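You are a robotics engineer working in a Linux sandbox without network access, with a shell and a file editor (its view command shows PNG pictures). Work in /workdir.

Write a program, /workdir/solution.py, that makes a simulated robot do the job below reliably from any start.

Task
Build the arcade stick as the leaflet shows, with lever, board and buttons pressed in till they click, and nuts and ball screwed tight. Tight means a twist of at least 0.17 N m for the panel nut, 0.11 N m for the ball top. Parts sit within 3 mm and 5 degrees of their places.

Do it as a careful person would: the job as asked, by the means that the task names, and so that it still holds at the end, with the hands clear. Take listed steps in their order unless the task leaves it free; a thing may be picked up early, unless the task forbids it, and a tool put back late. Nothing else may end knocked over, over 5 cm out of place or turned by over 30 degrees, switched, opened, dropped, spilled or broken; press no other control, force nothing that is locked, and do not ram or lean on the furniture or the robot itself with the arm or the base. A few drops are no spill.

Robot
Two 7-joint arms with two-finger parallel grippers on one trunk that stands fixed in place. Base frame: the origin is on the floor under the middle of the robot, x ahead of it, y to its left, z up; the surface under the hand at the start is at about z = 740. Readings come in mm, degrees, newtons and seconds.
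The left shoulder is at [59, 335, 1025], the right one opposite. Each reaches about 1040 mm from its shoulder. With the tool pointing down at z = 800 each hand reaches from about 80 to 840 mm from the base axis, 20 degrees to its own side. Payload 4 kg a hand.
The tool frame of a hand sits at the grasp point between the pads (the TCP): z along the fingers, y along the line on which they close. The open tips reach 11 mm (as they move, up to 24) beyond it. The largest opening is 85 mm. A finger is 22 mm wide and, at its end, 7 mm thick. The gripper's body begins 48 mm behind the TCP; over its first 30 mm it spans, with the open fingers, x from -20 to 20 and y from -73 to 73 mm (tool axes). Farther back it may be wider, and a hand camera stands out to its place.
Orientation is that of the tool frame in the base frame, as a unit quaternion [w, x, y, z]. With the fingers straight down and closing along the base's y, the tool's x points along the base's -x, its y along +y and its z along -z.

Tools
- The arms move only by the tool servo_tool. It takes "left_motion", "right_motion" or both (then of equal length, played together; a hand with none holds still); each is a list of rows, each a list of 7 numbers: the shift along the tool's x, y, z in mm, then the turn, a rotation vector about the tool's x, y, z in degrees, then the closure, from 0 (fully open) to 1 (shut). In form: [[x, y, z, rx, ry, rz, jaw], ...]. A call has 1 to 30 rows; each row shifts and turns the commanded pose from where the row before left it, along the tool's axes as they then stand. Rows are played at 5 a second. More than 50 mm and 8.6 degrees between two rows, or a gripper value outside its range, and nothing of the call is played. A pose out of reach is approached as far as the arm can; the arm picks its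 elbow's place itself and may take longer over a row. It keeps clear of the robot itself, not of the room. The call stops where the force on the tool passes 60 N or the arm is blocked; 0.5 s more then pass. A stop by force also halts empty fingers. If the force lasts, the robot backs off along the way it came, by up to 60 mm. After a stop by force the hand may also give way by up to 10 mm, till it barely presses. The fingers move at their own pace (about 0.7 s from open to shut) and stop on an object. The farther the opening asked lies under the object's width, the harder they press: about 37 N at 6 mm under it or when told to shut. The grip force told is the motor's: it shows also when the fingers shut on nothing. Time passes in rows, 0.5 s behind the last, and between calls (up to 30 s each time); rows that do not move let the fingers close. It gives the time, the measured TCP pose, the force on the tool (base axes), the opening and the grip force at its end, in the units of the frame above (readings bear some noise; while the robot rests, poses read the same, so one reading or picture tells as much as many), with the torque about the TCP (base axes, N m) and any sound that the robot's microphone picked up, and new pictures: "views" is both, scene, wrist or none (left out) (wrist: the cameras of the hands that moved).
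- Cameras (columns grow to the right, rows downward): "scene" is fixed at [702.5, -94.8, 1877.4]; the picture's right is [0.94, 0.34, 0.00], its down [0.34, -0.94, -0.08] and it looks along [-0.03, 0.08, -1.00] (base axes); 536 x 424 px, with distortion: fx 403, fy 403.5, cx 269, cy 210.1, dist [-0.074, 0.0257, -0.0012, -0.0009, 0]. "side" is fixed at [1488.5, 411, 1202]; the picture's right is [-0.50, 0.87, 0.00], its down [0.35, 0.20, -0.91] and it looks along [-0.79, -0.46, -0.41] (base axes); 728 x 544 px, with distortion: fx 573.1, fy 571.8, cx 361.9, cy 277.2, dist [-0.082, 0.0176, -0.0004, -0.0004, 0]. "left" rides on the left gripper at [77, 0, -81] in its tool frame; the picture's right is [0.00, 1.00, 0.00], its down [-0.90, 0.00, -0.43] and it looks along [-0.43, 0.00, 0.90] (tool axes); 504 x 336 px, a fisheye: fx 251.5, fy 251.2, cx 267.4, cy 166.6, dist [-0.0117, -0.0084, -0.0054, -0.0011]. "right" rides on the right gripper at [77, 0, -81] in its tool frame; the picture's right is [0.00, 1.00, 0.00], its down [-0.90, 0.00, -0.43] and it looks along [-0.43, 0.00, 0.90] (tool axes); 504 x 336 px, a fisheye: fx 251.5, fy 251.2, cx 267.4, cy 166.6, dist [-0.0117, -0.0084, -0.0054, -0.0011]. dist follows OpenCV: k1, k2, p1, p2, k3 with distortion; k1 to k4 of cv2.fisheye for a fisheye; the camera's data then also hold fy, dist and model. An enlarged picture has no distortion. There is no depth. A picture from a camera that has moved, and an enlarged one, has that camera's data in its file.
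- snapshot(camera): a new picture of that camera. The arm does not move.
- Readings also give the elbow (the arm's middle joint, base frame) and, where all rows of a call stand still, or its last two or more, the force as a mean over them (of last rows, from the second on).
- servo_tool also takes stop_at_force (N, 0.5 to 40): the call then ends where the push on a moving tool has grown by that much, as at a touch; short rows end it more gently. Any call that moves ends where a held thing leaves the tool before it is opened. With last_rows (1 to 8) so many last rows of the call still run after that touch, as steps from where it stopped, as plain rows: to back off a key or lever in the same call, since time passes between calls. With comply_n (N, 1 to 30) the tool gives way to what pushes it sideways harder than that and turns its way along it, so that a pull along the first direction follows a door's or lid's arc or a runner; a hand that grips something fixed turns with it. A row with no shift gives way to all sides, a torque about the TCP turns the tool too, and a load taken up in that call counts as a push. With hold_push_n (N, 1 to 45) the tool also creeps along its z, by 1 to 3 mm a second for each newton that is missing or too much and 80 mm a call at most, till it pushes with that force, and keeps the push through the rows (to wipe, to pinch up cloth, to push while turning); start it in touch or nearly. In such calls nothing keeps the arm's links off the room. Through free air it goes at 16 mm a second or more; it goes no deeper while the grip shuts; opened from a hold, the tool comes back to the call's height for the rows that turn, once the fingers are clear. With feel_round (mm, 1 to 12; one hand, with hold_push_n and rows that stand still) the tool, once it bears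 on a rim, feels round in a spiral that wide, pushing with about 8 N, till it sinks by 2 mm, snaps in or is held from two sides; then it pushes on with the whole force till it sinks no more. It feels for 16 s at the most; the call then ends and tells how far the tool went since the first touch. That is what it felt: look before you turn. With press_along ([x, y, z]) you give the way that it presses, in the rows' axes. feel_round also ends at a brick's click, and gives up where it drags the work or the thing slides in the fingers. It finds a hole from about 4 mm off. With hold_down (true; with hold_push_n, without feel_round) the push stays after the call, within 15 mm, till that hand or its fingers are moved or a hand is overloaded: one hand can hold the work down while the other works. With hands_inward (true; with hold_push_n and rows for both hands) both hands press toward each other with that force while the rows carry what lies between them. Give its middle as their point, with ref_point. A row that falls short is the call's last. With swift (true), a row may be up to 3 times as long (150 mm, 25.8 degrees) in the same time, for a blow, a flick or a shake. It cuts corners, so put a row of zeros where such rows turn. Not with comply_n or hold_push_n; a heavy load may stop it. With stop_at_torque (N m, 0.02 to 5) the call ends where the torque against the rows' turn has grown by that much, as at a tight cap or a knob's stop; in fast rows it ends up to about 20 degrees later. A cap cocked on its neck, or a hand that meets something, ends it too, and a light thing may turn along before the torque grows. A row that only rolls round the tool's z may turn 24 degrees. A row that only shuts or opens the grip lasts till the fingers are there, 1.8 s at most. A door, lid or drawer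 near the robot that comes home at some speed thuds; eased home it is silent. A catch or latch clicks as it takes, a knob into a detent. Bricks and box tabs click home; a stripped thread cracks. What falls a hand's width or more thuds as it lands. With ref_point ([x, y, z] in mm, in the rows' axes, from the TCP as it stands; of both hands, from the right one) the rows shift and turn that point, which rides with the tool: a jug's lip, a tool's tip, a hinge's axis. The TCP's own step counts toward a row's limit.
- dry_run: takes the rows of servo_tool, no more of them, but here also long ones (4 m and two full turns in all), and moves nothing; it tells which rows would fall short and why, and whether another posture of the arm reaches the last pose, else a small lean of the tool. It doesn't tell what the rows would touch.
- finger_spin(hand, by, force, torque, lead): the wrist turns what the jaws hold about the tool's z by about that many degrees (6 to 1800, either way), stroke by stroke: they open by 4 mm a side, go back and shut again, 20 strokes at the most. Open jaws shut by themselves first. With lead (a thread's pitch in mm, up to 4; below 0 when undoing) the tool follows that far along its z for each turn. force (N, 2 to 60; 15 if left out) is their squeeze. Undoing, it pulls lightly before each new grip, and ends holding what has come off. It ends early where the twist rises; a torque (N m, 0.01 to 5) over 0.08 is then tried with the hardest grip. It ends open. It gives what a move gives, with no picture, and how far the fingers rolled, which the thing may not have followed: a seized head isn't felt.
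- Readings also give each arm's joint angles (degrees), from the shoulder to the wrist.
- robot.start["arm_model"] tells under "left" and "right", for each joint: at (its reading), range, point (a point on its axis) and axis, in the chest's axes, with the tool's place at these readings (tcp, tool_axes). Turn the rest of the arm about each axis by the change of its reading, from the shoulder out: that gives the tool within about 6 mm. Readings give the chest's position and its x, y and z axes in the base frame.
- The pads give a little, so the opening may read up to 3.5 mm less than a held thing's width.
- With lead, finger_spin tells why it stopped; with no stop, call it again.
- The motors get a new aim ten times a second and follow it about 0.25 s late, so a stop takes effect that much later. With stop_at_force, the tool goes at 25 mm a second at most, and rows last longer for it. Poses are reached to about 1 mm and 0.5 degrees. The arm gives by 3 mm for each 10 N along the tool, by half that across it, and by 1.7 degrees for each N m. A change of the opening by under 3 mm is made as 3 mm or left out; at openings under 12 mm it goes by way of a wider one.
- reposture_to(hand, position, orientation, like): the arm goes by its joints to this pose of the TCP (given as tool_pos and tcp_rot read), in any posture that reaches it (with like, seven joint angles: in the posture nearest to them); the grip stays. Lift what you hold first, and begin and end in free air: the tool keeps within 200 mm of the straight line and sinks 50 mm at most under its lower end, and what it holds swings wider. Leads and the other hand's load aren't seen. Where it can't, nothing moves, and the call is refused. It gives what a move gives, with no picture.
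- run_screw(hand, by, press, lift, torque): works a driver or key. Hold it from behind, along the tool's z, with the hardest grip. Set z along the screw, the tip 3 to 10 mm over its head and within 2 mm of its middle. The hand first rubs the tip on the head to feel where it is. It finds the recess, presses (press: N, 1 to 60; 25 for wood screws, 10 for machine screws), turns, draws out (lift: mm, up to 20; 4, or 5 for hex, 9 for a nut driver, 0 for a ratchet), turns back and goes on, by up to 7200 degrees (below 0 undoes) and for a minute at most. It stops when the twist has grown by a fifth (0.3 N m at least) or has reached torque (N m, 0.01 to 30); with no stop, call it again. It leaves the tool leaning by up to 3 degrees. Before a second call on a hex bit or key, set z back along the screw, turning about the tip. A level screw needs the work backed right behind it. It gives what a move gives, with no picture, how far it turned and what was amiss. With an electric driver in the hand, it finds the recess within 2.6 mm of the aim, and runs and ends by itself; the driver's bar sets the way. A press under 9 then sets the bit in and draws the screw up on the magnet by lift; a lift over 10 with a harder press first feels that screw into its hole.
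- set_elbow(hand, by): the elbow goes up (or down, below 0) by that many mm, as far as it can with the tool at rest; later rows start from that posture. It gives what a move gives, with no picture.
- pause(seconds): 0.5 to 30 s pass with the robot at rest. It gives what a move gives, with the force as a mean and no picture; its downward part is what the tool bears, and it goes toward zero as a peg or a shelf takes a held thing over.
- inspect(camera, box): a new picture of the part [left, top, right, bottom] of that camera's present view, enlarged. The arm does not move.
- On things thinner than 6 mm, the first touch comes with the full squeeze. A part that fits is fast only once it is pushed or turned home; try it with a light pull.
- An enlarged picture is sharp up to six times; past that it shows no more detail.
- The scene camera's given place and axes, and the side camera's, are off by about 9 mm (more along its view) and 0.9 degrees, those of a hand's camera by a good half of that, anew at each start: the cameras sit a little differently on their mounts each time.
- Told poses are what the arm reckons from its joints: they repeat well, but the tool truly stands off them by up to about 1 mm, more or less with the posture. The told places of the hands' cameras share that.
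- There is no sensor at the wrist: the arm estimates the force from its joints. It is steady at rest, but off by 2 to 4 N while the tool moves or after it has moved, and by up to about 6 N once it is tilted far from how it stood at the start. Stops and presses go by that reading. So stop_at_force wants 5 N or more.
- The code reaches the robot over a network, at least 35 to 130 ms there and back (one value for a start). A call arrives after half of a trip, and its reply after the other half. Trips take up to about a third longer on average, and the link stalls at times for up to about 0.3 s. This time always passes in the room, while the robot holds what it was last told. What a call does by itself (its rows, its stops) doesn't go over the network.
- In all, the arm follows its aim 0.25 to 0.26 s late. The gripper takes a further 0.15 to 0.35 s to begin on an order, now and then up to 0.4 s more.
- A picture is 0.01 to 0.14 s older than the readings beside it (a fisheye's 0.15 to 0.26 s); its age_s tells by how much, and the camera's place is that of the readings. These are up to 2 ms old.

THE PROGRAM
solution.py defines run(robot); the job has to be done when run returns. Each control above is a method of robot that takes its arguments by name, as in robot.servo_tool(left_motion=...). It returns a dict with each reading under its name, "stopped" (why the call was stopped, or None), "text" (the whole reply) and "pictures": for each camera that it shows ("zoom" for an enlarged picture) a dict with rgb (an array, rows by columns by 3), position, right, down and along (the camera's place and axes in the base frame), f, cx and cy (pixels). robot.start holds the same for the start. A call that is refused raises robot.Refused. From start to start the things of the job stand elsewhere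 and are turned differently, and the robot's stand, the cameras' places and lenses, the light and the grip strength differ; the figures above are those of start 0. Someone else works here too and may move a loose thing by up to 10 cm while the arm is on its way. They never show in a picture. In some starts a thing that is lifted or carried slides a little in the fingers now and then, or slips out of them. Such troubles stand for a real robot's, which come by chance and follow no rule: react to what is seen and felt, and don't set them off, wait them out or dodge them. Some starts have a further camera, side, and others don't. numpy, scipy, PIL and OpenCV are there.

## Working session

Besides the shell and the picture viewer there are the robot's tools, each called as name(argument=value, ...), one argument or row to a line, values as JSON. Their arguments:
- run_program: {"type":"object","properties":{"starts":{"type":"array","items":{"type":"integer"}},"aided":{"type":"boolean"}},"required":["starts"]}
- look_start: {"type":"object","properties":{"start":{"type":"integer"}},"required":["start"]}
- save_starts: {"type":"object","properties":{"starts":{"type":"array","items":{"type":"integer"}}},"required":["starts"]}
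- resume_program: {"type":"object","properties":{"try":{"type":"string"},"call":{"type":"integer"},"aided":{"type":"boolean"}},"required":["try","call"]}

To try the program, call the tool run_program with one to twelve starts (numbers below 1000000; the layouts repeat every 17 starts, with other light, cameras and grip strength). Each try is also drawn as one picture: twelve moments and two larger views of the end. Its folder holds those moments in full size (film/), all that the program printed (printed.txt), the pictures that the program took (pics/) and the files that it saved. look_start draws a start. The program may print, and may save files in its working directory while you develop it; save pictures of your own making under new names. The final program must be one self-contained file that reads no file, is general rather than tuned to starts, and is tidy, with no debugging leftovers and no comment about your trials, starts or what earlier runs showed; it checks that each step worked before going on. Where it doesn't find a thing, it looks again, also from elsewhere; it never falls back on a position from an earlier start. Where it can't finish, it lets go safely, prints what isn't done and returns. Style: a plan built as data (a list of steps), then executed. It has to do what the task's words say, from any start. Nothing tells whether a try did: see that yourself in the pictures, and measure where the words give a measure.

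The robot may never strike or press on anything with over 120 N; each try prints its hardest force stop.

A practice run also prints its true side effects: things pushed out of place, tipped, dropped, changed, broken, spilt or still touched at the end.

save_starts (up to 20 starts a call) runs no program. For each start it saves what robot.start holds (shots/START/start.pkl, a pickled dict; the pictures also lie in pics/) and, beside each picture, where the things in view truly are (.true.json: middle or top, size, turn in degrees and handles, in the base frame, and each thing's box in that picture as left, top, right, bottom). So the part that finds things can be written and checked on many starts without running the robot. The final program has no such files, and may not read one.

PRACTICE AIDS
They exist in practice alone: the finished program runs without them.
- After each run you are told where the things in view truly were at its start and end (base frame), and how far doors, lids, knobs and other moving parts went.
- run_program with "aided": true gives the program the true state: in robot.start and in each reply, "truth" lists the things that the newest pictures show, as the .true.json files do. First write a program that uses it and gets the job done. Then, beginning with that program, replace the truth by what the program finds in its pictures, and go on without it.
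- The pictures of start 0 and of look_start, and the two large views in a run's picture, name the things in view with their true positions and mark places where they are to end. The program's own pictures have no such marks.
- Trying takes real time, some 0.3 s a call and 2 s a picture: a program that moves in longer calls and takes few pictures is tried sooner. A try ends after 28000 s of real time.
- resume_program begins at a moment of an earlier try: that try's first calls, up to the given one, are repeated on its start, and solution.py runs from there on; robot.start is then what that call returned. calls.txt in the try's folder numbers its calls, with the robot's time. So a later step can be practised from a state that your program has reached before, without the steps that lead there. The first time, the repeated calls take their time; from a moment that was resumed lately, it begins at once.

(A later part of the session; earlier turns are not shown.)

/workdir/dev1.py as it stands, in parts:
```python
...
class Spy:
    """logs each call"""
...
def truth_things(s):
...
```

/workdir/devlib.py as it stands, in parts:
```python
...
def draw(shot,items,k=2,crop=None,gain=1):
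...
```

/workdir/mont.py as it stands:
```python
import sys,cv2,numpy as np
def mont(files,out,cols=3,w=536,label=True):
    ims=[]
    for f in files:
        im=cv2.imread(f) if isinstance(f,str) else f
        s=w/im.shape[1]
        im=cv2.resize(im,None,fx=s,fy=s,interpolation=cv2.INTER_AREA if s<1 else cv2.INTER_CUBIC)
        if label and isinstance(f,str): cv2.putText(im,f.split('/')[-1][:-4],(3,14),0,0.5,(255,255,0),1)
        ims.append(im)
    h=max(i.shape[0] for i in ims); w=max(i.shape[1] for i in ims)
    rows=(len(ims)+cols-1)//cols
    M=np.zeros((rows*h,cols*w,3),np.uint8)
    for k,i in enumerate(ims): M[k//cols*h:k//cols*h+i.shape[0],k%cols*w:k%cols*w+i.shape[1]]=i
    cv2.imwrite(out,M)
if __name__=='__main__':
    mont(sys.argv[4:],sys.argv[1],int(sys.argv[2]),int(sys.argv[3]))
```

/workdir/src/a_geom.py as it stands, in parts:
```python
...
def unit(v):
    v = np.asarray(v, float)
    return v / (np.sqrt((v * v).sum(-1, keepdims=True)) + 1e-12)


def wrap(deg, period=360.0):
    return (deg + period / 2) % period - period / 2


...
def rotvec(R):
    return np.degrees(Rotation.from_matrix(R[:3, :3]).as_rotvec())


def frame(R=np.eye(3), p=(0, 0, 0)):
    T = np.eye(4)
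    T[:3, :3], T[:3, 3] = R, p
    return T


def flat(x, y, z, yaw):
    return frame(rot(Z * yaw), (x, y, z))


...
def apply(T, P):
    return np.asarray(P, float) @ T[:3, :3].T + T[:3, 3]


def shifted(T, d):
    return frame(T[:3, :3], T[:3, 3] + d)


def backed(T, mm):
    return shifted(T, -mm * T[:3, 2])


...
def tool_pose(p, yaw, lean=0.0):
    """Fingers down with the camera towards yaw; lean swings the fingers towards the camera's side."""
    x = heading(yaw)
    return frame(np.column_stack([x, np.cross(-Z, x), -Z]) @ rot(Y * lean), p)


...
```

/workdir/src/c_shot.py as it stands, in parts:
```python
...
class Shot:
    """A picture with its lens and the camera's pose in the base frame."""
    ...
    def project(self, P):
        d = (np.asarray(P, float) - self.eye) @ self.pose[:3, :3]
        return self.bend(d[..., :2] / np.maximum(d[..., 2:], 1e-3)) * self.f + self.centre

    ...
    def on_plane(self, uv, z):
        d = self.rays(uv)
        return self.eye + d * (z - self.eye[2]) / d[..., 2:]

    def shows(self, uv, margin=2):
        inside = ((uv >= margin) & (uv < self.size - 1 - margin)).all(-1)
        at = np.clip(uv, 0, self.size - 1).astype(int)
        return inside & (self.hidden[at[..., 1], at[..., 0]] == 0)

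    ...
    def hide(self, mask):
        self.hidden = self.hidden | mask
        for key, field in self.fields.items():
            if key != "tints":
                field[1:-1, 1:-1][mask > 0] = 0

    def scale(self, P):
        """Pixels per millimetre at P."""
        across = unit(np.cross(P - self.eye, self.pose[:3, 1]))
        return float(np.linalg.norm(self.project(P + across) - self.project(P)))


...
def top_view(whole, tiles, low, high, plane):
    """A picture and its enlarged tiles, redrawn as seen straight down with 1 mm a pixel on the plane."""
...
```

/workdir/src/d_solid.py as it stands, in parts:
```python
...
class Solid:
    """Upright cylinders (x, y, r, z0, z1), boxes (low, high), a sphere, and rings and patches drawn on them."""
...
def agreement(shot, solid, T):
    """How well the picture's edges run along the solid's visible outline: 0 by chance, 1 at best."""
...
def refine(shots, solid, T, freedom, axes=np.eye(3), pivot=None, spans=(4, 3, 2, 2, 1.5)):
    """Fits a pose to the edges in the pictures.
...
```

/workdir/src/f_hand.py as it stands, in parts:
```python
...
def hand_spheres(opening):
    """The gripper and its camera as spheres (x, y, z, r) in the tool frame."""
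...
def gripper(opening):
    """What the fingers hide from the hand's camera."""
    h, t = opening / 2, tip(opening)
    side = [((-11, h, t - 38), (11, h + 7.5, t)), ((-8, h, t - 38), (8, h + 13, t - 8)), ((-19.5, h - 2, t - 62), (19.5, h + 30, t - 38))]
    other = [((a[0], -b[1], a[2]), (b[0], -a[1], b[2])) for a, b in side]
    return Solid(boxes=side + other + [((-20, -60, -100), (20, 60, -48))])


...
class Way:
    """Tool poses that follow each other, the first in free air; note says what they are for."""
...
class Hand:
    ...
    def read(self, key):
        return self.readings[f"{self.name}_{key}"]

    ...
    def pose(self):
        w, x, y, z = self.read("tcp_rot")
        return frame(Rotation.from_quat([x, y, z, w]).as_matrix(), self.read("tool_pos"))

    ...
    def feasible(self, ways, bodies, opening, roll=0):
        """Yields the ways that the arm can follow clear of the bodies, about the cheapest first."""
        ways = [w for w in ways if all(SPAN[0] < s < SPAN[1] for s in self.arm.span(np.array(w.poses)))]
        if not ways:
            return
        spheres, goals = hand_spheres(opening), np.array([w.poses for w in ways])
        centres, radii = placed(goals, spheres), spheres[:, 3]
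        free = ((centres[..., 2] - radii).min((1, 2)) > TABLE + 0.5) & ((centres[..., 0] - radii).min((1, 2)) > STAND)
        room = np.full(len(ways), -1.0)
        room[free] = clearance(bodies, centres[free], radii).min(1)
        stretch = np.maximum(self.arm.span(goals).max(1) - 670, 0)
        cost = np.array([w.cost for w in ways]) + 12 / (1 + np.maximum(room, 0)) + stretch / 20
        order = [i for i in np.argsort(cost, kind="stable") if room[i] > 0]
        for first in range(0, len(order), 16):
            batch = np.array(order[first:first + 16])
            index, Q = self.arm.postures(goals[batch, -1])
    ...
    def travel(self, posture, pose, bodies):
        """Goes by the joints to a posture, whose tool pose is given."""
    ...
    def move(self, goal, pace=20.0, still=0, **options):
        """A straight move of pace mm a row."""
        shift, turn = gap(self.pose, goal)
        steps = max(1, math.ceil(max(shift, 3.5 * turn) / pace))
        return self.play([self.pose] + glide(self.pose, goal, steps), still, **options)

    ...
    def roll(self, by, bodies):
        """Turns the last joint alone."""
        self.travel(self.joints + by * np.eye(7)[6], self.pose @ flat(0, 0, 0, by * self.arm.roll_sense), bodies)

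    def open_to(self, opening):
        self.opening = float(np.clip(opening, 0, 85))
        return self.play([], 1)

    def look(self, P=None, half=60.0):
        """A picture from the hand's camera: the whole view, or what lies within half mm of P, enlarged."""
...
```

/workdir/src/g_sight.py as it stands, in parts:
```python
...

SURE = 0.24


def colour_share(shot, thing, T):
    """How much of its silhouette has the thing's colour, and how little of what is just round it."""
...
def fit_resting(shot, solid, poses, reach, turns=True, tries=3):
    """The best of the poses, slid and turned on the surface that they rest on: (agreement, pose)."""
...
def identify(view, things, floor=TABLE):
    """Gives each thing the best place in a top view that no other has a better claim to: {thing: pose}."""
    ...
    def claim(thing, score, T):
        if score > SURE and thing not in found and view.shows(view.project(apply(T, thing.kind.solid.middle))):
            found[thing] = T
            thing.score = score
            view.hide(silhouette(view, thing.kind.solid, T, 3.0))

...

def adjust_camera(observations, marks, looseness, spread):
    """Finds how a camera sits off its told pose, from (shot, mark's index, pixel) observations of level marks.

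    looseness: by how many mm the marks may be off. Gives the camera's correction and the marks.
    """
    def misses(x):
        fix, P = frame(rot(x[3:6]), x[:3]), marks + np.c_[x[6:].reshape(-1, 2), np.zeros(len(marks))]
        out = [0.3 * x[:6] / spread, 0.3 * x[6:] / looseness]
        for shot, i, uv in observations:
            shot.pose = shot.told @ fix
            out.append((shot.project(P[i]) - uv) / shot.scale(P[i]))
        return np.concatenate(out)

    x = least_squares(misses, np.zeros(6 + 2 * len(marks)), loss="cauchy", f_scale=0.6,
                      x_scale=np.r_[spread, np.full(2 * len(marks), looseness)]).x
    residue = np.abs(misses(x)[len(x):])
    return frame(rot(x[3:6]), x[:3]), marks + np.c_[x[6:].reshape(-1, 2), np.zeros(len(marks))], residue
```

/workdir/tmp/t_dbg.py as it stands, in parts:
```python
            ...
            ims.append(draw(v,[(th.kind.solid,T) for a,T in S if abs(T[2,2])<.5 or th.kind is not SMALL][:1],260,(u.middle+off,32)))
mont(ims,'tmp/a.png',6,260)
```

```bash
cd /workdir && python - <<'E'
p='src/f_hand.py';s=open(p).read()
s=s.replace('''        spheres, goals = hand_spheres(opening), np.array([w.poses for w in ways])
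''','''        spheres, goals = hand_spheres(opening), np.array([w.poses for w in ways])
        spheres = np.vstack([spheres @ flat(0, 0, 0, a) for a in np.linspace(-roll, roll, 1 + 2 * math.ceil(roll / 30))])
''')
open(p,'w').write(s)
p='src/g_sight.py';s=open(p).read()
s=s.replace("            thing.score = score\n","")
s=s.replace('''            out.append((shot.project(P[i]) - uv) / shot.scale(P[i]))
        return np.concatenate(out)
''','''            out.append((shot.project(P[i]) - uv) * (0.5 if shot.fisheye else 1.0))
        return np.concatenate(out)
''')
s=s.replace('''    residue = np.abs(misses(x)[len(x):])
    return frame(rot(x[3:6]), x[:3]), marks + np.c_[x[6:].reshape(-1, 2), np.zeros(len(marks))], residue
''','''    residue = np.linalg.norm(misses(x)[len(x):].reshape(-1, 2), axis=1)
    return frame(rot(x[3:6]), x[:3]), marks + np.c_[x[6:].reshape(-1, 2), np.zeros(len(marks))], residue
''')
open(p,'w').write(s)
E
cat > src/h_bench.py <<'E'


# ---------------------------------------------------------------- what lies where

HOVER = 70.0
CAP = np.array([0.0, 0.0, 31.0])
UNSEEN = [(Solid(boxes=[((250, -650, TABLE), (1200, 300, 1010))]), np.eye(4))]


class Bench:
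    """The two hands, the things on the table, and the cameras that tell where these are."""

    def __init__(self, robot):
        self.robot, readings = robot, dict(robot.start)
        self.hands = [Hand(robot, name, readings) for name in ("left", "right")]
        self.things = kit()
        self.leaflet, self.case = self.things[:2]
        self.scene_fix, self.overview = np.eye(4), None

    def bodies(self, *but):
        """What stands in the way."""
        if self.leaflet.pose is None:
            return UNSEEN
        but += tuple(hand.load for hand in self.hands)
        return [body for thing in self.things if thing.pose is not None and thing not in but for body in thing.bodies()]

    # getting about

    def park(self, hand):
        """Puts a hand aside, out of the other's way and of the scene camera's sight."""
        if not hand.parked:
            side = 1 if hand.name == "left" else -1
            way = next(hand.feasible([Way([tool_pose((270, side * 630, 1110), side * 55)])], [], 85))
            hand.travel(way.posture, way.poses[0], self.bodies())
            hand.parked = True

    def go(self, way):
        """Takes a way's hand to where the way begins."""
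        for other in self.hands:
            if other is not way.hand:
                self.park(other)
        way.hand.travel(way.posture, way.poses[0], self.bodies())

    # the scene camera

    def photograph(self):
        for hand in self.hands:
            self.park(hand)
        whole = self.robot.snapshot(camera="scene")["pictures"]["scene"]
        size = np.array(whole["rgb"].shape[1::-1])
        tile = size // 3 + 6
        corners = [(size - tile) * ij // 2 for ij in np.ndindex(3, 3)]
        self.overview = [whole] + [self.robot.inspect(camera="scene", box=np.r_[c, c + tile].tolist())["pictures"]["zoom"]
                                   for c in corners]

    def table_view(self):
        """The last overview as seen straight down, with what is out of the arms' reach hidden."""
        whole, *tiles = [Shot(picture, self.scene_fix) for picture in self.overview]
        view = top_view(whole, tiles, (170, -700), (1250, 620), TABLE)
        P = view.on_plane(np.dstack(np.meshgrid(*map(np.arange, view.size))), TABLE)
        reach = np.min([np.hypot(*(P - hand.arm.shoulder)[..., :2].T).T for hand in self.hands], 0)
        view.hide(((reach > 1120) | (P[..., 0] < 190)).astype(np.uint8))
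        return view

    def survey(self):
        for thing, T in identify(self.table_view(), self.things).items():
            thing.pose = T

    # the cameras' true places

    def calibrate(self, hand):
        """Finds how the hand's camera sits, by looking at standing buttons from all round. Gives where these are."""
        marks = [t for t in self.things if t.kind is BUTTON and t.pose is not None and t.rest == "upright"]
        P = np.array([apply(t.pose, CAP) for t in marks])
        crowd = np.exp(-(np.linalg.norm(P[:, None] - P, axis=2) / 150) ** 2).sum(1)
        ways = [Way([tool_pose(p + Z * height, yaw) for height in (125, 30)], 6 * (t.colour == "yellow") - 2 * crowd[i], i)
                for i, (t, p) in enumerate(zip(marks, P)) for yaw in range(0, 360, 45)]
        way = next(hand.feasible(ways, self.bodies(), 85, roll=125))
        self.go(way)
        hand.open_to(85)
        shots = []

        def sighted(reach):
            out = []
            for shot in shots:
                for i, thing in enumerate(marks):
                    ray = unit(P[i] - shot.eye)
                    if shot.shows(shot.project(P[i]), 20) and min(-ray[2], ray @ shot.pose[:3, 2]) > 0.7:
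                        score, T = fit_resting(shot, BUTTON.solid, [frame(p=P[i] - CAP)], reach, False)
                        if score * colour_share(shot, thing, T) > 0.4:
                            out.append((shot, i, shot.project(apply(T, CAP))))
            return out

        for by in (-120, 120, 120):
            hand.roll(by, self.bodies())
            shots.append(hand.look())
        hand.fix, P, _ = adjust_camera(sighted(50), P, 25.0, np.array([3, 3, 4, 0.4, 0.4, 0.4]))
        for height, rolls in ((125, (0, -120, -120)), (30, (0, 120, 120))):
            hand.move(shifted(hand.pose, P[way.note] + Z * height - hand.pose[:3, 3]))
            for by in rolls:
                if by:
                    hand.roll(by, self.bodies())
                shots.append(hand.look(P[way.note], 35))
        hand.move(backed(hand.pose, 95))
        self.dbg = getattr(self, 'dbg', []) + [(shots, P, way.note)]
        for _ in range(2):
            seen = sighted(4)
            hand.fix, P, residue = adjust_camera(seen, P, 25.0, np.array([3, 3, 4, 0.4, 0.4, 0.4]))
            print(hand.name, hand.fix[:3, 3], rotvec(hand.fix), residue[-6:], np.percentile(residue, [50, 90]))
        count = np.bincount([i for (_, i, _), miss in zip(seen, residue) if miss < 1.5], minlength=len(marks))
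        return [(thing, p) for thing, p, n in zip(marks, P, count) if n > 1]

    def get_bearings(self):
        """Finds all things and how the three cameras sit."""
        for hand in self.hands:
            hand.move(shifted(hand.pose, Z * max(0, 1070 - hand.pose[2, 3])), 30)
        self.photograph()
        self.survey()
        marks = [mark for hand in self.hands for mark in self.calibrate(hand)]
        scene = Shot(self.overview[0])
        seen = [(scene, i, scene.project(apply(thing.pose, CAP))) for i, (thing, _) in enumerate(marks)]
        self.scene_fix, _, residue = adjust_camera(seen, np.array([p for _, p in marks]), 0.1, np.array([6, 6, 9, 0.7, 0.7, 0.7]))
        print('scene', residue)
        self.survey()
E
cat >> dev1.py <<'E'
def start_no(): return int(re.findall(r'start(\d+)',os.getcwd())[-1])
import re,copyreg
class _P(pickle.Pickler):
    def persistent_id(s,o):
        if isinstance(o,Spy): return 'robot'
        if isinstance(o,(Kind,Solid)):
            for k,v in globals().items():
                if v is o: return k
                if isinstance(v,Kind) and v.solid is o: return k+'.solid'
        if isinstance(o,type) and globals().get(o.__name__) is o and o.__module__ not in sys.modules.keys()-{'__main__','builtins',globals().get('__name__')}: return o.__name__
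def save(o,f):
    with open(f,'wb') as h: _P(h).dump(o)
def load(f,robot=None):
    class U(pickle.Unpickler):
        def persistent_load(s,k): return robot if k=='robot' else eval(k,globals())
    return U(open(f,'rb')).load()
def report(b,s):
    tt=truth_things(s);o=''
    for t in b.things:
        c=[u for u in tt if u.kind is t.kind]
        if t.pose is None: o+=f' [{t.name} MISSING]'
        elif c:
            u=min(c,key=lambda u:np.linalg.norm(u.middle-t.middle));o+=f' {t.name[:3]}{np.linalg.norm(u.middle-t.middle):.0f}'
            if t.kind.period or t.rest=='lying': o+=f'/{wrap(gap(u.pose,t.pose)[1],t.kind.period if t.rest=="upright" else 360):.0f}'
    return o
E
cat > solution.py <<'E'
exec(open('/workdir/dev1.py').read())
def run(robot):
    robot=Spy(robot);b=Bench(robot);b.get_bearings();print(report(b,start_no()),robot.n)
    save(b,'bench.pkl')
E
```

```text
(no output)
```

run_program(
  starts=[3,25,27],
)

```text
start 3: the program ran to its end; ended at 180 s after 82 calls; force stops 0; side effects: none; picture: runs/012_start3/film.png
truly, at the start (base frame, mm): arcade stick case middle [628.0, -26.0, 773.0], turned 101.0 degrees; top panel middle [964.0, 34.0, 754.0], turned 160.0 degrees; shaft sleeve middle [326.0, -187.0, 760.0], turned -37.0 degrees; dust cover middle [434.0, -155.0, 746.0], turned 144.0 degrees; lever unit middle [901.0, -247.0, 766.0], turned -49.0 degrees; encoder board middle [1009.0, -222.0, 746.0], turned 85.0 degrees; arcade button middle [480.0, -11.0, 757.0], turned -158.0 degrees; arcade button middle [477.0, 100.0, 757.0], turned -65.0 degrees; arcade button middle [428.0, 236.0, 757.0], turned -10.0 degrees; arcade button middle [402.0, 161.0, 757.0], turned 96.0 degrees; arcade button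 middle [339.0, 204.0, 757.0], turned 138.0 degrees; arcade button middle [466.0, -90.0, 757.0], turned -65.0 degrees; arcade button middle [318.0, -44.0, 757.0], turned 33.0 degrees; arcade button middle [375.0, 76.0, 757.0], turned -25.0 degrees; small button middle [820.0, -134.0, 753.0], turned -127.0 degrees; small button middle [313.0, -295.0, 753.0], turned 171.0 degrees
truly, at the end (base frame, mm): arcade stick case middle [628.0, -26.0, 773.0], turned 101.0 degrees; top panel middle [964.0, 34.0, 754.0], turned 160.0 degrees; shaft sleeve middle [326.0, -187.0, 760.0], turned -37.0 degrees; dust cover middle [434.0, -155.0, 746.0], turned 144.0 degrees; lever unit middle [901.0, -247.0, 766.0], turned -49.0 degrees; encoder board middle [1009.0, -222.0, 746.0], turned 85.0 degrees; arcade button middle [480.0, -11.0, 757.0], turned -158.0 degrees; arcade button middle [477.0, 100.0, 757.0], turned -65.0 degrees; arcade button middle [428.0, 236.0, 757.0], turned -10.0 degrees; arcade button middle [402.0, 161.0, 757.0], turned 96.0 degrees; arcade button middle [339.0, 204.0, 757.0], turned 138.0 degrees; arcade button middle [466.0, -90.0, 757.0], turned -65.0 degrees; arcade button middle [318.0, -44.0, 757.0], turned 33.0 degrees; arcade button middle [375.0, 76.0, 757.0], turned -25.0 degrees; small button middle [820.0, -134.0, 753.0], turned -127.0 degrees; small button middle [313.0, -295.0, 753.0], turned 171.0 degrees
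left [-2.83  3.18  3.73] [-0.47  0.22  0.13] [0.25 0.21 0.28 0.05 0.23 0.18] [0.22 0.4 ]
left [-2.83  2.28  3.47] [-0.65  0.21  0.19] [0.3  0.66 1.06 0.28 0.29 0.07] [0.28 0.65]
right [-5.96  1.2  -8.62] [-1.04  0.06  0.14] [0.2  4.84 1.16 2.53 4.23 4.09] [0.33 3.78]
right [-5.24  4.65 -5.74] [-0.16 -0.18  0.02] [0.4  2.01 0.57 0.45 0.55 0.34] [0.32 0.57]
scene [0.21 0.2  0.12 0.33 0.32 0.15 0.09 0.14 0.06 0.23 0.51 0.16]
 lea11/0 cas2/1 lev1/1 boa2/1 pan2/0 sle1 dus1 sma1/178 red0 yel1 gre1 blu1 sma2/178 red1 yel1 gre0 blu1 82

start 25: the program ran to its end; ended at 174 s after 81 calls; force stops 0; side effects: none; picture: runs/012_start25/film.png
truly, at the start (base frame, mm): arcade stick case middle [727.0, 159.0, 773.0], turned 91.0 degrees; top panel middle [978.0, 135.0, 754.0], turned -171.0 degrees; shaft sleeve middle [358.0, 134.0, 760.0], turned 73.0 degrees; dust cover middle [279.0, -16.0, 746.0], turned -85.0 degrees; lever unit middle [952.0, -101.0, 766.0], turned 109.0 degrees; encoder board middle [774.0, -42.0, 746.0], turned 169.0 degrees; arcade button middle [512.0, 94.0, 757.0], turned -175.0 degrees; arcade button middle [338.0, -50.0, 757.0], turned 122.0 degrees; arcade button middle [472.0, -7.0, 757.0], turned -178.0 degrees; arcade button middle [249.0, 45.0, 757.0], turned 177.0 degrees; arcade button middle [403.0, 182.0, 757.0], turned 95.0 degrees; arcade button middle [503.0, 217.0, 757.0], turned 119.0 degrees; arcade button middle [358.0, 46.0, 757.0], turned 82.0 degrees; arcade button middle [339.0, -125.0, 757.0], turned -25.0 degrees; small button middle [283.0, 226.0, 753.0], turned -169.0 degrees; small button middle [689.0, -26.0, 753.0], turned 0.0 degrees
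truly, at the end (base frame, mm): arcade stick case middle [727.0, 159.0, 773.0], turned 91.0 degrees; top panel middle [978.0, 135.0, 754.0], turned -171.0 degrees; shaft sleeve middle [358.0, 134.0, 760.0], turned 73.0 degrees; dust cover middle [279.0, -16.0, 746.0], turned -85.0 degrees; lever unit middle [952.0, -101.0, 766.0], turned 109.0 degrees; encoder board middle [774.0, -42.0, 746.0], turned 169.0 degrees; arcade button middle [512.0, 94.0, 757.0], turned -175.0 degrees; arcade button middle [338.0, -50.0, 757.0], turned 122.0 degrees; arcade button middle [472.0, -7.0, 757.0], turned -178.0 degrees; arcade button middle [249.0, 45.0, 757.0], turned 177.0 degrees; arcade button middle [403.0, 182.0, 757.0], turned 95.0 degrees; arcade button middle [503.0, 217.0, 757.0], turned 119.0 degrees; arcade button middle [358.0, 46.0, 757.0], turned 82.0 degrees; arcade button middle [339.0, -125.0, 757.0], turned -25.0 degrees; small button middle [283.0, 226.0, 753.0], turned -169.0 degrees; small button middle [689.0, -26.0, 753.0], turned 0.0 degrees
left [-5.22 -1.24 18.37] [-0.16  0.09  0.14] [0.57 0.31 0.75 5.39 0.22 3.01] [0.2  1.43]
left [-3.86 -1.47 10.86] [-0.15 -0.31  0.22] [2.91 0.24 0.26 0.39 5.17 5.39] [0.45 3.59]
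right [-3.38  1.04 -1.37] [-0.83 -0.06  0.19] [0.35 0.33 0.55 0.32 0.71 0.14] [0.31 0.71]
right [-3.52  1.7  -1.6 ] [-0.7  -0.01  0.16] [0.34 0.54 0.47 0.3  0.79 0.15] [0.36 0.78]
scene [0.11 0.24 0.06 0.11 0.26 0.21 0.25 0.17]
 lea18/0 cas3/0 lev6/1 boa5/-0 pan6/0 sle0 dus1 sma1/180 red2 yel3 gre2 blu2 sma4/12 red2 yel1 gre1 blu1 81

start 27: the program ran to its end; ended at 179 s after 80 calls; force stops 0; side effects: none; picture: runs/012_start27/film.png
truly, at the start (base frame, mm): arcade stick case middle [679.0, 5.0, 773.0], turned -176.0 degrees; top panel middle [973.0, 8.0, 754.0], turned -173.0 degrees; shaft sleeve middle [477.0, 27.0, 760.0], turned 1.0 degrees; dust cover middle [358.0, -320.0, 746.0], turned 152.0 degrees; lever unit middle [863.0, -153.0, 766.0], turned 27.0 degrees; encoder board middle [1013.0, -212.0, 746.0], turned 164.0 degrees; arcade button middle [329.0, 163.0, 757.0], turned -174.0 degrees; arcade button middle [391.0, -240.0, 757.0], turned 111.0 degrees; arcade button middle [323.0, -76.0, 757.0], turned 134.0 degrees; arcade button middle [461.0, 158.0, 757.0], turned -96.0 degrees; arcade button middle [265.0, 34.0, 757.0], turned -37.0 degrees; arcade button middle [250.0, -48.0, 757.0], turned 151.0 degrees; arcade button middle [329.0, -149.0, 757.0], turned 179.0 degrees; arcade button middle [560.0, -155.0, 757.0], turned -52.0 degrees; small button middle [770.0, -153.0, 753.0], turned 104.0 degrees; small button middle [396.0, 57.0, 753.0], turned -28.0 degrees
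truly, at the end (base frame, mm): arcade stick case middle [679.0, 5.0, 773.0], turned -176.0 degrees; top panel middle [973.0, 8.0, 754.0], turned -173.0 degrees; shaft sleeve middle [477.0, 27.0, 760.0], turned 1.0 degrees; dust cover middle [358.0, -320.0, 746.0], turned 152.0 degrees; lever unit middle [863.0, -153.0, 766.0], turned 27.0 degrees; encoder board middle [1013.0, -212.0, 746.0], turned 164.0 degrees; arcade button middle [329.0, 163.0, 757.0], turned -174.0 degrees; arcade button middle [391.0, -240.0, 757.0], turned 111.0 degrees; arcade button middle [323.0, -76.0, 757.0], turned 134.0 degrees; arcade button middle [461.0, 158.0, 757.0], turned -96.0 degrees; arcade button middle [265.0, 34.0, 757.0], turned -37.0 degrees; arcade button middle [250.0, -48.0, 757.0], turned 151.0 degrees; arcade button middle [329.0, -149.0, 757.0], turned 179.0 degrees; arcade button middle [560.0, -155.0, 757.0], turned -52.0 degrees; small button middle [770.0, -153.0, 753.0], turned 104.0 degrees; small button middle [396.0, 57.0, 753.0], turned -28.0 degrees
left [ 0.38 -1.36 -4.84] [-0.48  0.36  0.22] [0.52 0.04 1.52 0.4  0.14 1.07] [0.41 0.69]
left [ 0.4  -0.18 -4.95] [-0.28  0.32  0.23] [0.25 0.33 1.29 0.31 0.18 0.44] [0.33 0.74]
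right [3.5  3.4  2.56] [ 0.05  0.39 -0.  ] [1.95 0.09 0.34 0.26 8.45 0.19] [0.32 1.09]
right [ 4.09  4.8  -4.51] [ 0.23  0.45 -0.07] [0.35 0.38 6.88 4.1  5.04 6.81] [0.59 5.75]
scene [0.44 0.43 0.36 0.03 0.09 0.49 0.44 0.81]
 lea8/0 cas1/0 lev2/0 boa3/0 pan2/0 sle1 dus2 sma1/5 red0 yel2 gre1 blu0 sma1/180 red2 yel0 gre1 blu0 80
```

```bash
cd /workdir && cat > tmp/t1.py <<'E'
exec(open('dev1.py').read())
from mont import mont
ims=[]
for s,k in((3,1),(25,0),(27,1)):
    b=load(f'runs/012_start{s}/bench.pkl')
    shots,P,n=b.dbg[k]
    for sh in shots[3:]:
        sc,T=fit_resting(sh,BUTTON.solid,[frame(p=P[n]-CAP)],4,False)
        im=draw(sh,[(BUTTON.solid,T)],315,(apply(T,(0,0,20)),32),1.3);cv2.putText(im,f'{sc:.2f} {sh.scale(P[n]):.1f}',(3,14),0,.5,(255,255,0));ims.append(im)
mont(ims,'tmp/a.png',6,315)
E
python tmp/t1.py
```

```text
(no output)
```

View /workdir/tmp/a.png

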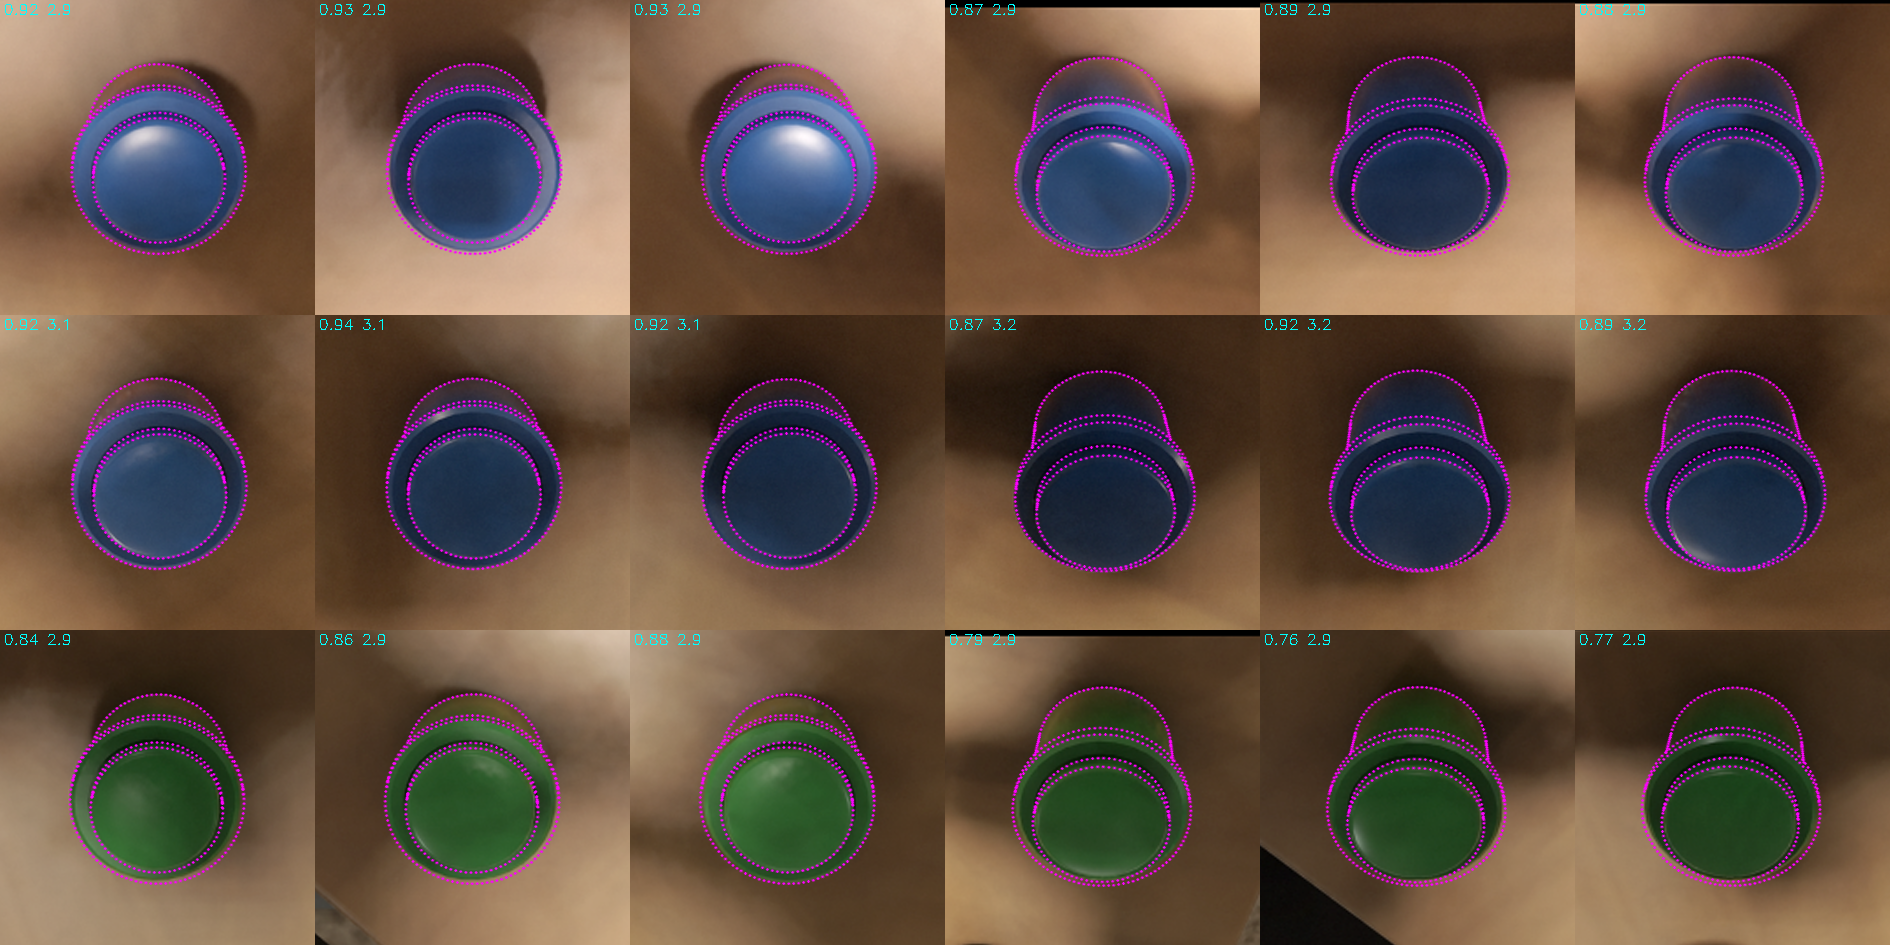

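```bash
cd /workdir && python - <<'E'
p='src/g_sight.py';s=open(p).read()
i=s.index('def adjust_camera')
s=s[:i]+'''def adjust_camera(observations, marks, looseness, spread):
    """Finds how a camera sits off its told pose, from (shot, mark's index, pixel) observations of level marks.

    looseness: by how many mm the marks may be off; spread: the same for the camera, in mm and degrees.
    Gives the camera's correction, the marks, and by how much each observation misses.
    """
    def model(x):
        return frame(rot(x[3:6] * spread[3:]), x[:3] * spread[:3]), marks + looseness * x[6:].reshape(-1, 2) @ [X, Y]

    def misses(x):
        fix, P = model(x)
        for shot, _, _ in observations:
            shot.pose = shot.told @ fix
        return np.array([(shot.project(P[i]) - uv) / (0.6 if shot.fisheye else 0.35) for shot, i, uv in observations])

    x, weights = np.zeros(6 + 2 * len(marks)), np.ones((len(observations), 1))
    for width in (12, 6, 3, 2, 2):
        x = least_squares(lambda x: np.r_[x, (misses(x) * weights).ravel()], x, max_nfev=4).x
        miss = np.linalg.norm(misses(x), axis=1)
        weights = 1 / np.sqrt(1 + (miss[:, None] / width) ** 2)
    return *model(x), miss


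def mark_sightings(shots, marks, places, reach):
    """Where the pictures show the caps of standing buttons that are expected at these places."""
    out = []
    for shot in shots:
        for i, (thing, P) in enumerate(zip(marks, places)):
            ray = unit(P - shot.eye)
            if shot.shows(shot.project(P), 20) and min(-ray[2], ray @ shot.pose[:3, 2]) > 0.7:
                _, T = fit_resting(shot, BUTTON.solid, [frame(p=P - CAP)], reach, False)
                T = refine([shot], BUTTON.solid, T, [4, 4, 4, 0, 0, 0])
                if agreement(shot, BUTTON.solid, T) * colour_share(shot, thing, T) > 0.4:
                    out.append((shot, i, shot.project(apply(T, CAP))))
    return out
'''
s=s.replace("SURE = 0.24\n","SURE = 0.24\nCAP = np.array([0.0, 0.0, 27.0])\n")
open(p,'w').write(s)
p='src/h_bench.py';s=open(p).read()
s=s.replace("CAP = np.array([0.0, 0.0, 31.0])\n","")
open(p,'w').write(s)
E
cat > tmp/t1.py <<'E'
exec(open('dev1.py').read())
for s in(3,25,27):
    b=load(f'runs/012_start{s}/bench.pkl');tt=truth_things(s)
    marks=[t for t in b.things if t.kind is BUTTON]
    for shots,P,n in b.dbg:
        P=np.array([apply(t.pose,CAP) for t in marks]);t0=time.time()
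        for sh in shots: sh.pose=sh.told
        fix,P,res=adjust_camera(mark_sightings(shots[:3],marks,P,50),P,25.,np.array([3,3,5,.4,.4,.4]))
        print(s,fix[:3,3],rotvec(fix))
        for sh in shots: sh.pose=sh.told@fix
        for r in (8,3,3):
            seen=mark_sightings(shots,marks,P,r)
            fix,P,res=adjust_camera(seen,P,25.,np.array([3,3,5,.4,.4,.4]))
            print('   ',fix[:3,3],rotvec(fix),res[-6:],np.percentile(res,[50,90]),len(res),f'{time.time()-t0:.1f}')
E
python tmp/t1.py
```

```text
3 [-1.99  4.26  1.57] [-0.34  0.03  0.07]
    [-2.8   3.17  4.52] [-0.44  0.21  0.16] [0.64 1.3  0.3  0.3  0.28 0.32] [0.64 1.33] 23 1.6
    [-2.78  2.67  3.52] [-0.6   0.19  0.16] [0.63 1.21 0.48 0.34 0.26 0.39] [0.91 1.44] 24 2.5
    [-2.74  3.22  4.5 ] [-0.42  0.18  0.15] [0.62 0.97 0.66 0.28 0.42 0.4 ] [0.74 1.34] 22 3.3
3 [-4.18  1.98  0.39] [-0.76 -0.22  0.  ]
    [-4.75  3.65 -8.57] [-0.47 -0.3   0.02] [1.29 3.91 0.37 0.66 6.99 5.13] [1.48 4.71] 24 1.6
    [-5.15  4.26 -6.43] [-0.28 -0.22  0.03] [1.07 4.52 1.58 1.05 1.57 0.84] [0.89 2.33] 24 2.5
    [-5.17  4.04 -6.86] [-0.34 -0.21  0.05] [1.31 3.93 1.6  1.04 1.65 0.98] [1.01 2.68] 24 3.5
25 [-4.77 -0.03  1.05] [-0.19 -0.11  0.07]
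    [-2.97 -2.59 16.79] [-0.4  -0.5  -0.31] [ 0.31  8.07  0.95  1.17  0.71 11.64] [1.12 3.59] 19 1.4
    [-5.19 -2.54 11.55] [-0.38 -0.05  0.15] [0.72 2.08 0.22 0.53 0.83 0.77] [0.77 1.69] 19 2.1
    [-5.24 -2.26 12.08] [-0.31 -0.02  0.12] [0.86 2.23 0.22 0.7  1.09 0.77] [0.86 1.7 ] 19 2.9
25 [-2.98  3.13  0.78] [-0.37 -0.05  0.06]
    [-3.56  2.25 -0.11] [-0.56  0.01  0.11] [1.73 1.27 1.38 1.8  2.18 0.12] [1.31 2.01] 20 1.3
    [-3.56  2.11 -0.57] [-0.6   0.01  0.14] [1.45 1.39 1.47 1.26 2.06 0.16] [1.42 2.07] 20 2.1
    [-3.48  2.22 -0.33] [-0.57 -0.02  0.14] [1.77 1.18 1.06 1.18 2.03 0.22] [1.09 2.03] 20 2.9
27 [ 1.04 -0.26 -0.13] [-0.27  0.21  0.07]
    [ 0.43 -0.06 -4.36] [-0.25  0.31  0.19] [0.97 0.4  3.7  1.03 0.82 0.91] [0.88 1.77] 19 1.4
    [ 0.43 -0.04 -4.2 ] [-0.26  0.3   0.22] [1.3  0.57 4.12 0.82 0.78 0.79] [1.   2.03] 19 2.1
    [ 0.45 -0.07 -4.26] [-0.27  0.29  0.22] [1.28 0.49 4.01 0.82 0.81 0.83] [0.86 2.06] 19 2.9
27 [3.99 1.51 0.65] [-0.4   0.32  0.04]
    [ 6.84  5.45 -6.45] [ 0.31 -0.39 -0.42] [ 0.31  2.87  3.52  1.69  4.21 11.98] [1.86 3.8 ] 17 1.2
    [ 4.45  4.45 -5.34] [ 0.07  0.14 -0.1 ] [1.57 2.81 2.02 1.31 1.72 1.79] [1.39 2.25] 17 1.8
    [ 4.5   4.68 -4.84] [ 0.14  0.12 -0.12] [1.58 2.95 1.68 1.32 1.46 1.99] [1.15 2.11] 17 2.4
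```

```bash
cd /workdir && cat > tmp/t1.py <<'E'
exec(open('dev1.py').read())
from mont import mont
ims=[]
for s in(3,25,27):
    b=load(f'runs/012_start{s}/bench.pkl');tt=truth_things(s)
    marks=[t for t in b.things if t.kind is BUTTON]
    for h,(shots,P,n) in zip(b.hands,b.dbg):
        P=np.array([apply(t.pose,CAP) for t in marks]);t0=time.time()
        for sh in shots: sh.pose=sh.told
        fix,P,res=adjust_camera(mark_sightings(shots[:3],marks,P,50),P,25.,np.array([3,3,5,.4,.4,.4]))
        for sh in shots: sh.pose=sh.told@fix
        for r in (12,4):
            seen=mark_sightings(shots,marks,P,r)
            fix,P,res=adjust_camera(seen,P,25.,np.array([3,3,5,.4,.4,.4]))
        sh=shots[1];T=sh.blockers[0][1];sh.blockers=[]
        pads=Solid(boxes=gripper(85.).boxes[[0,3]])
        ims.append(np.vstack([draw(sh,[(pads,T)],315,(apply(T,(0,y,0)),22),2.2) for y in(-45,45)]))
mont(ims,'tmp/a.png',6,315)
E
python tmp/t1.py
```

```text
(no output)
```

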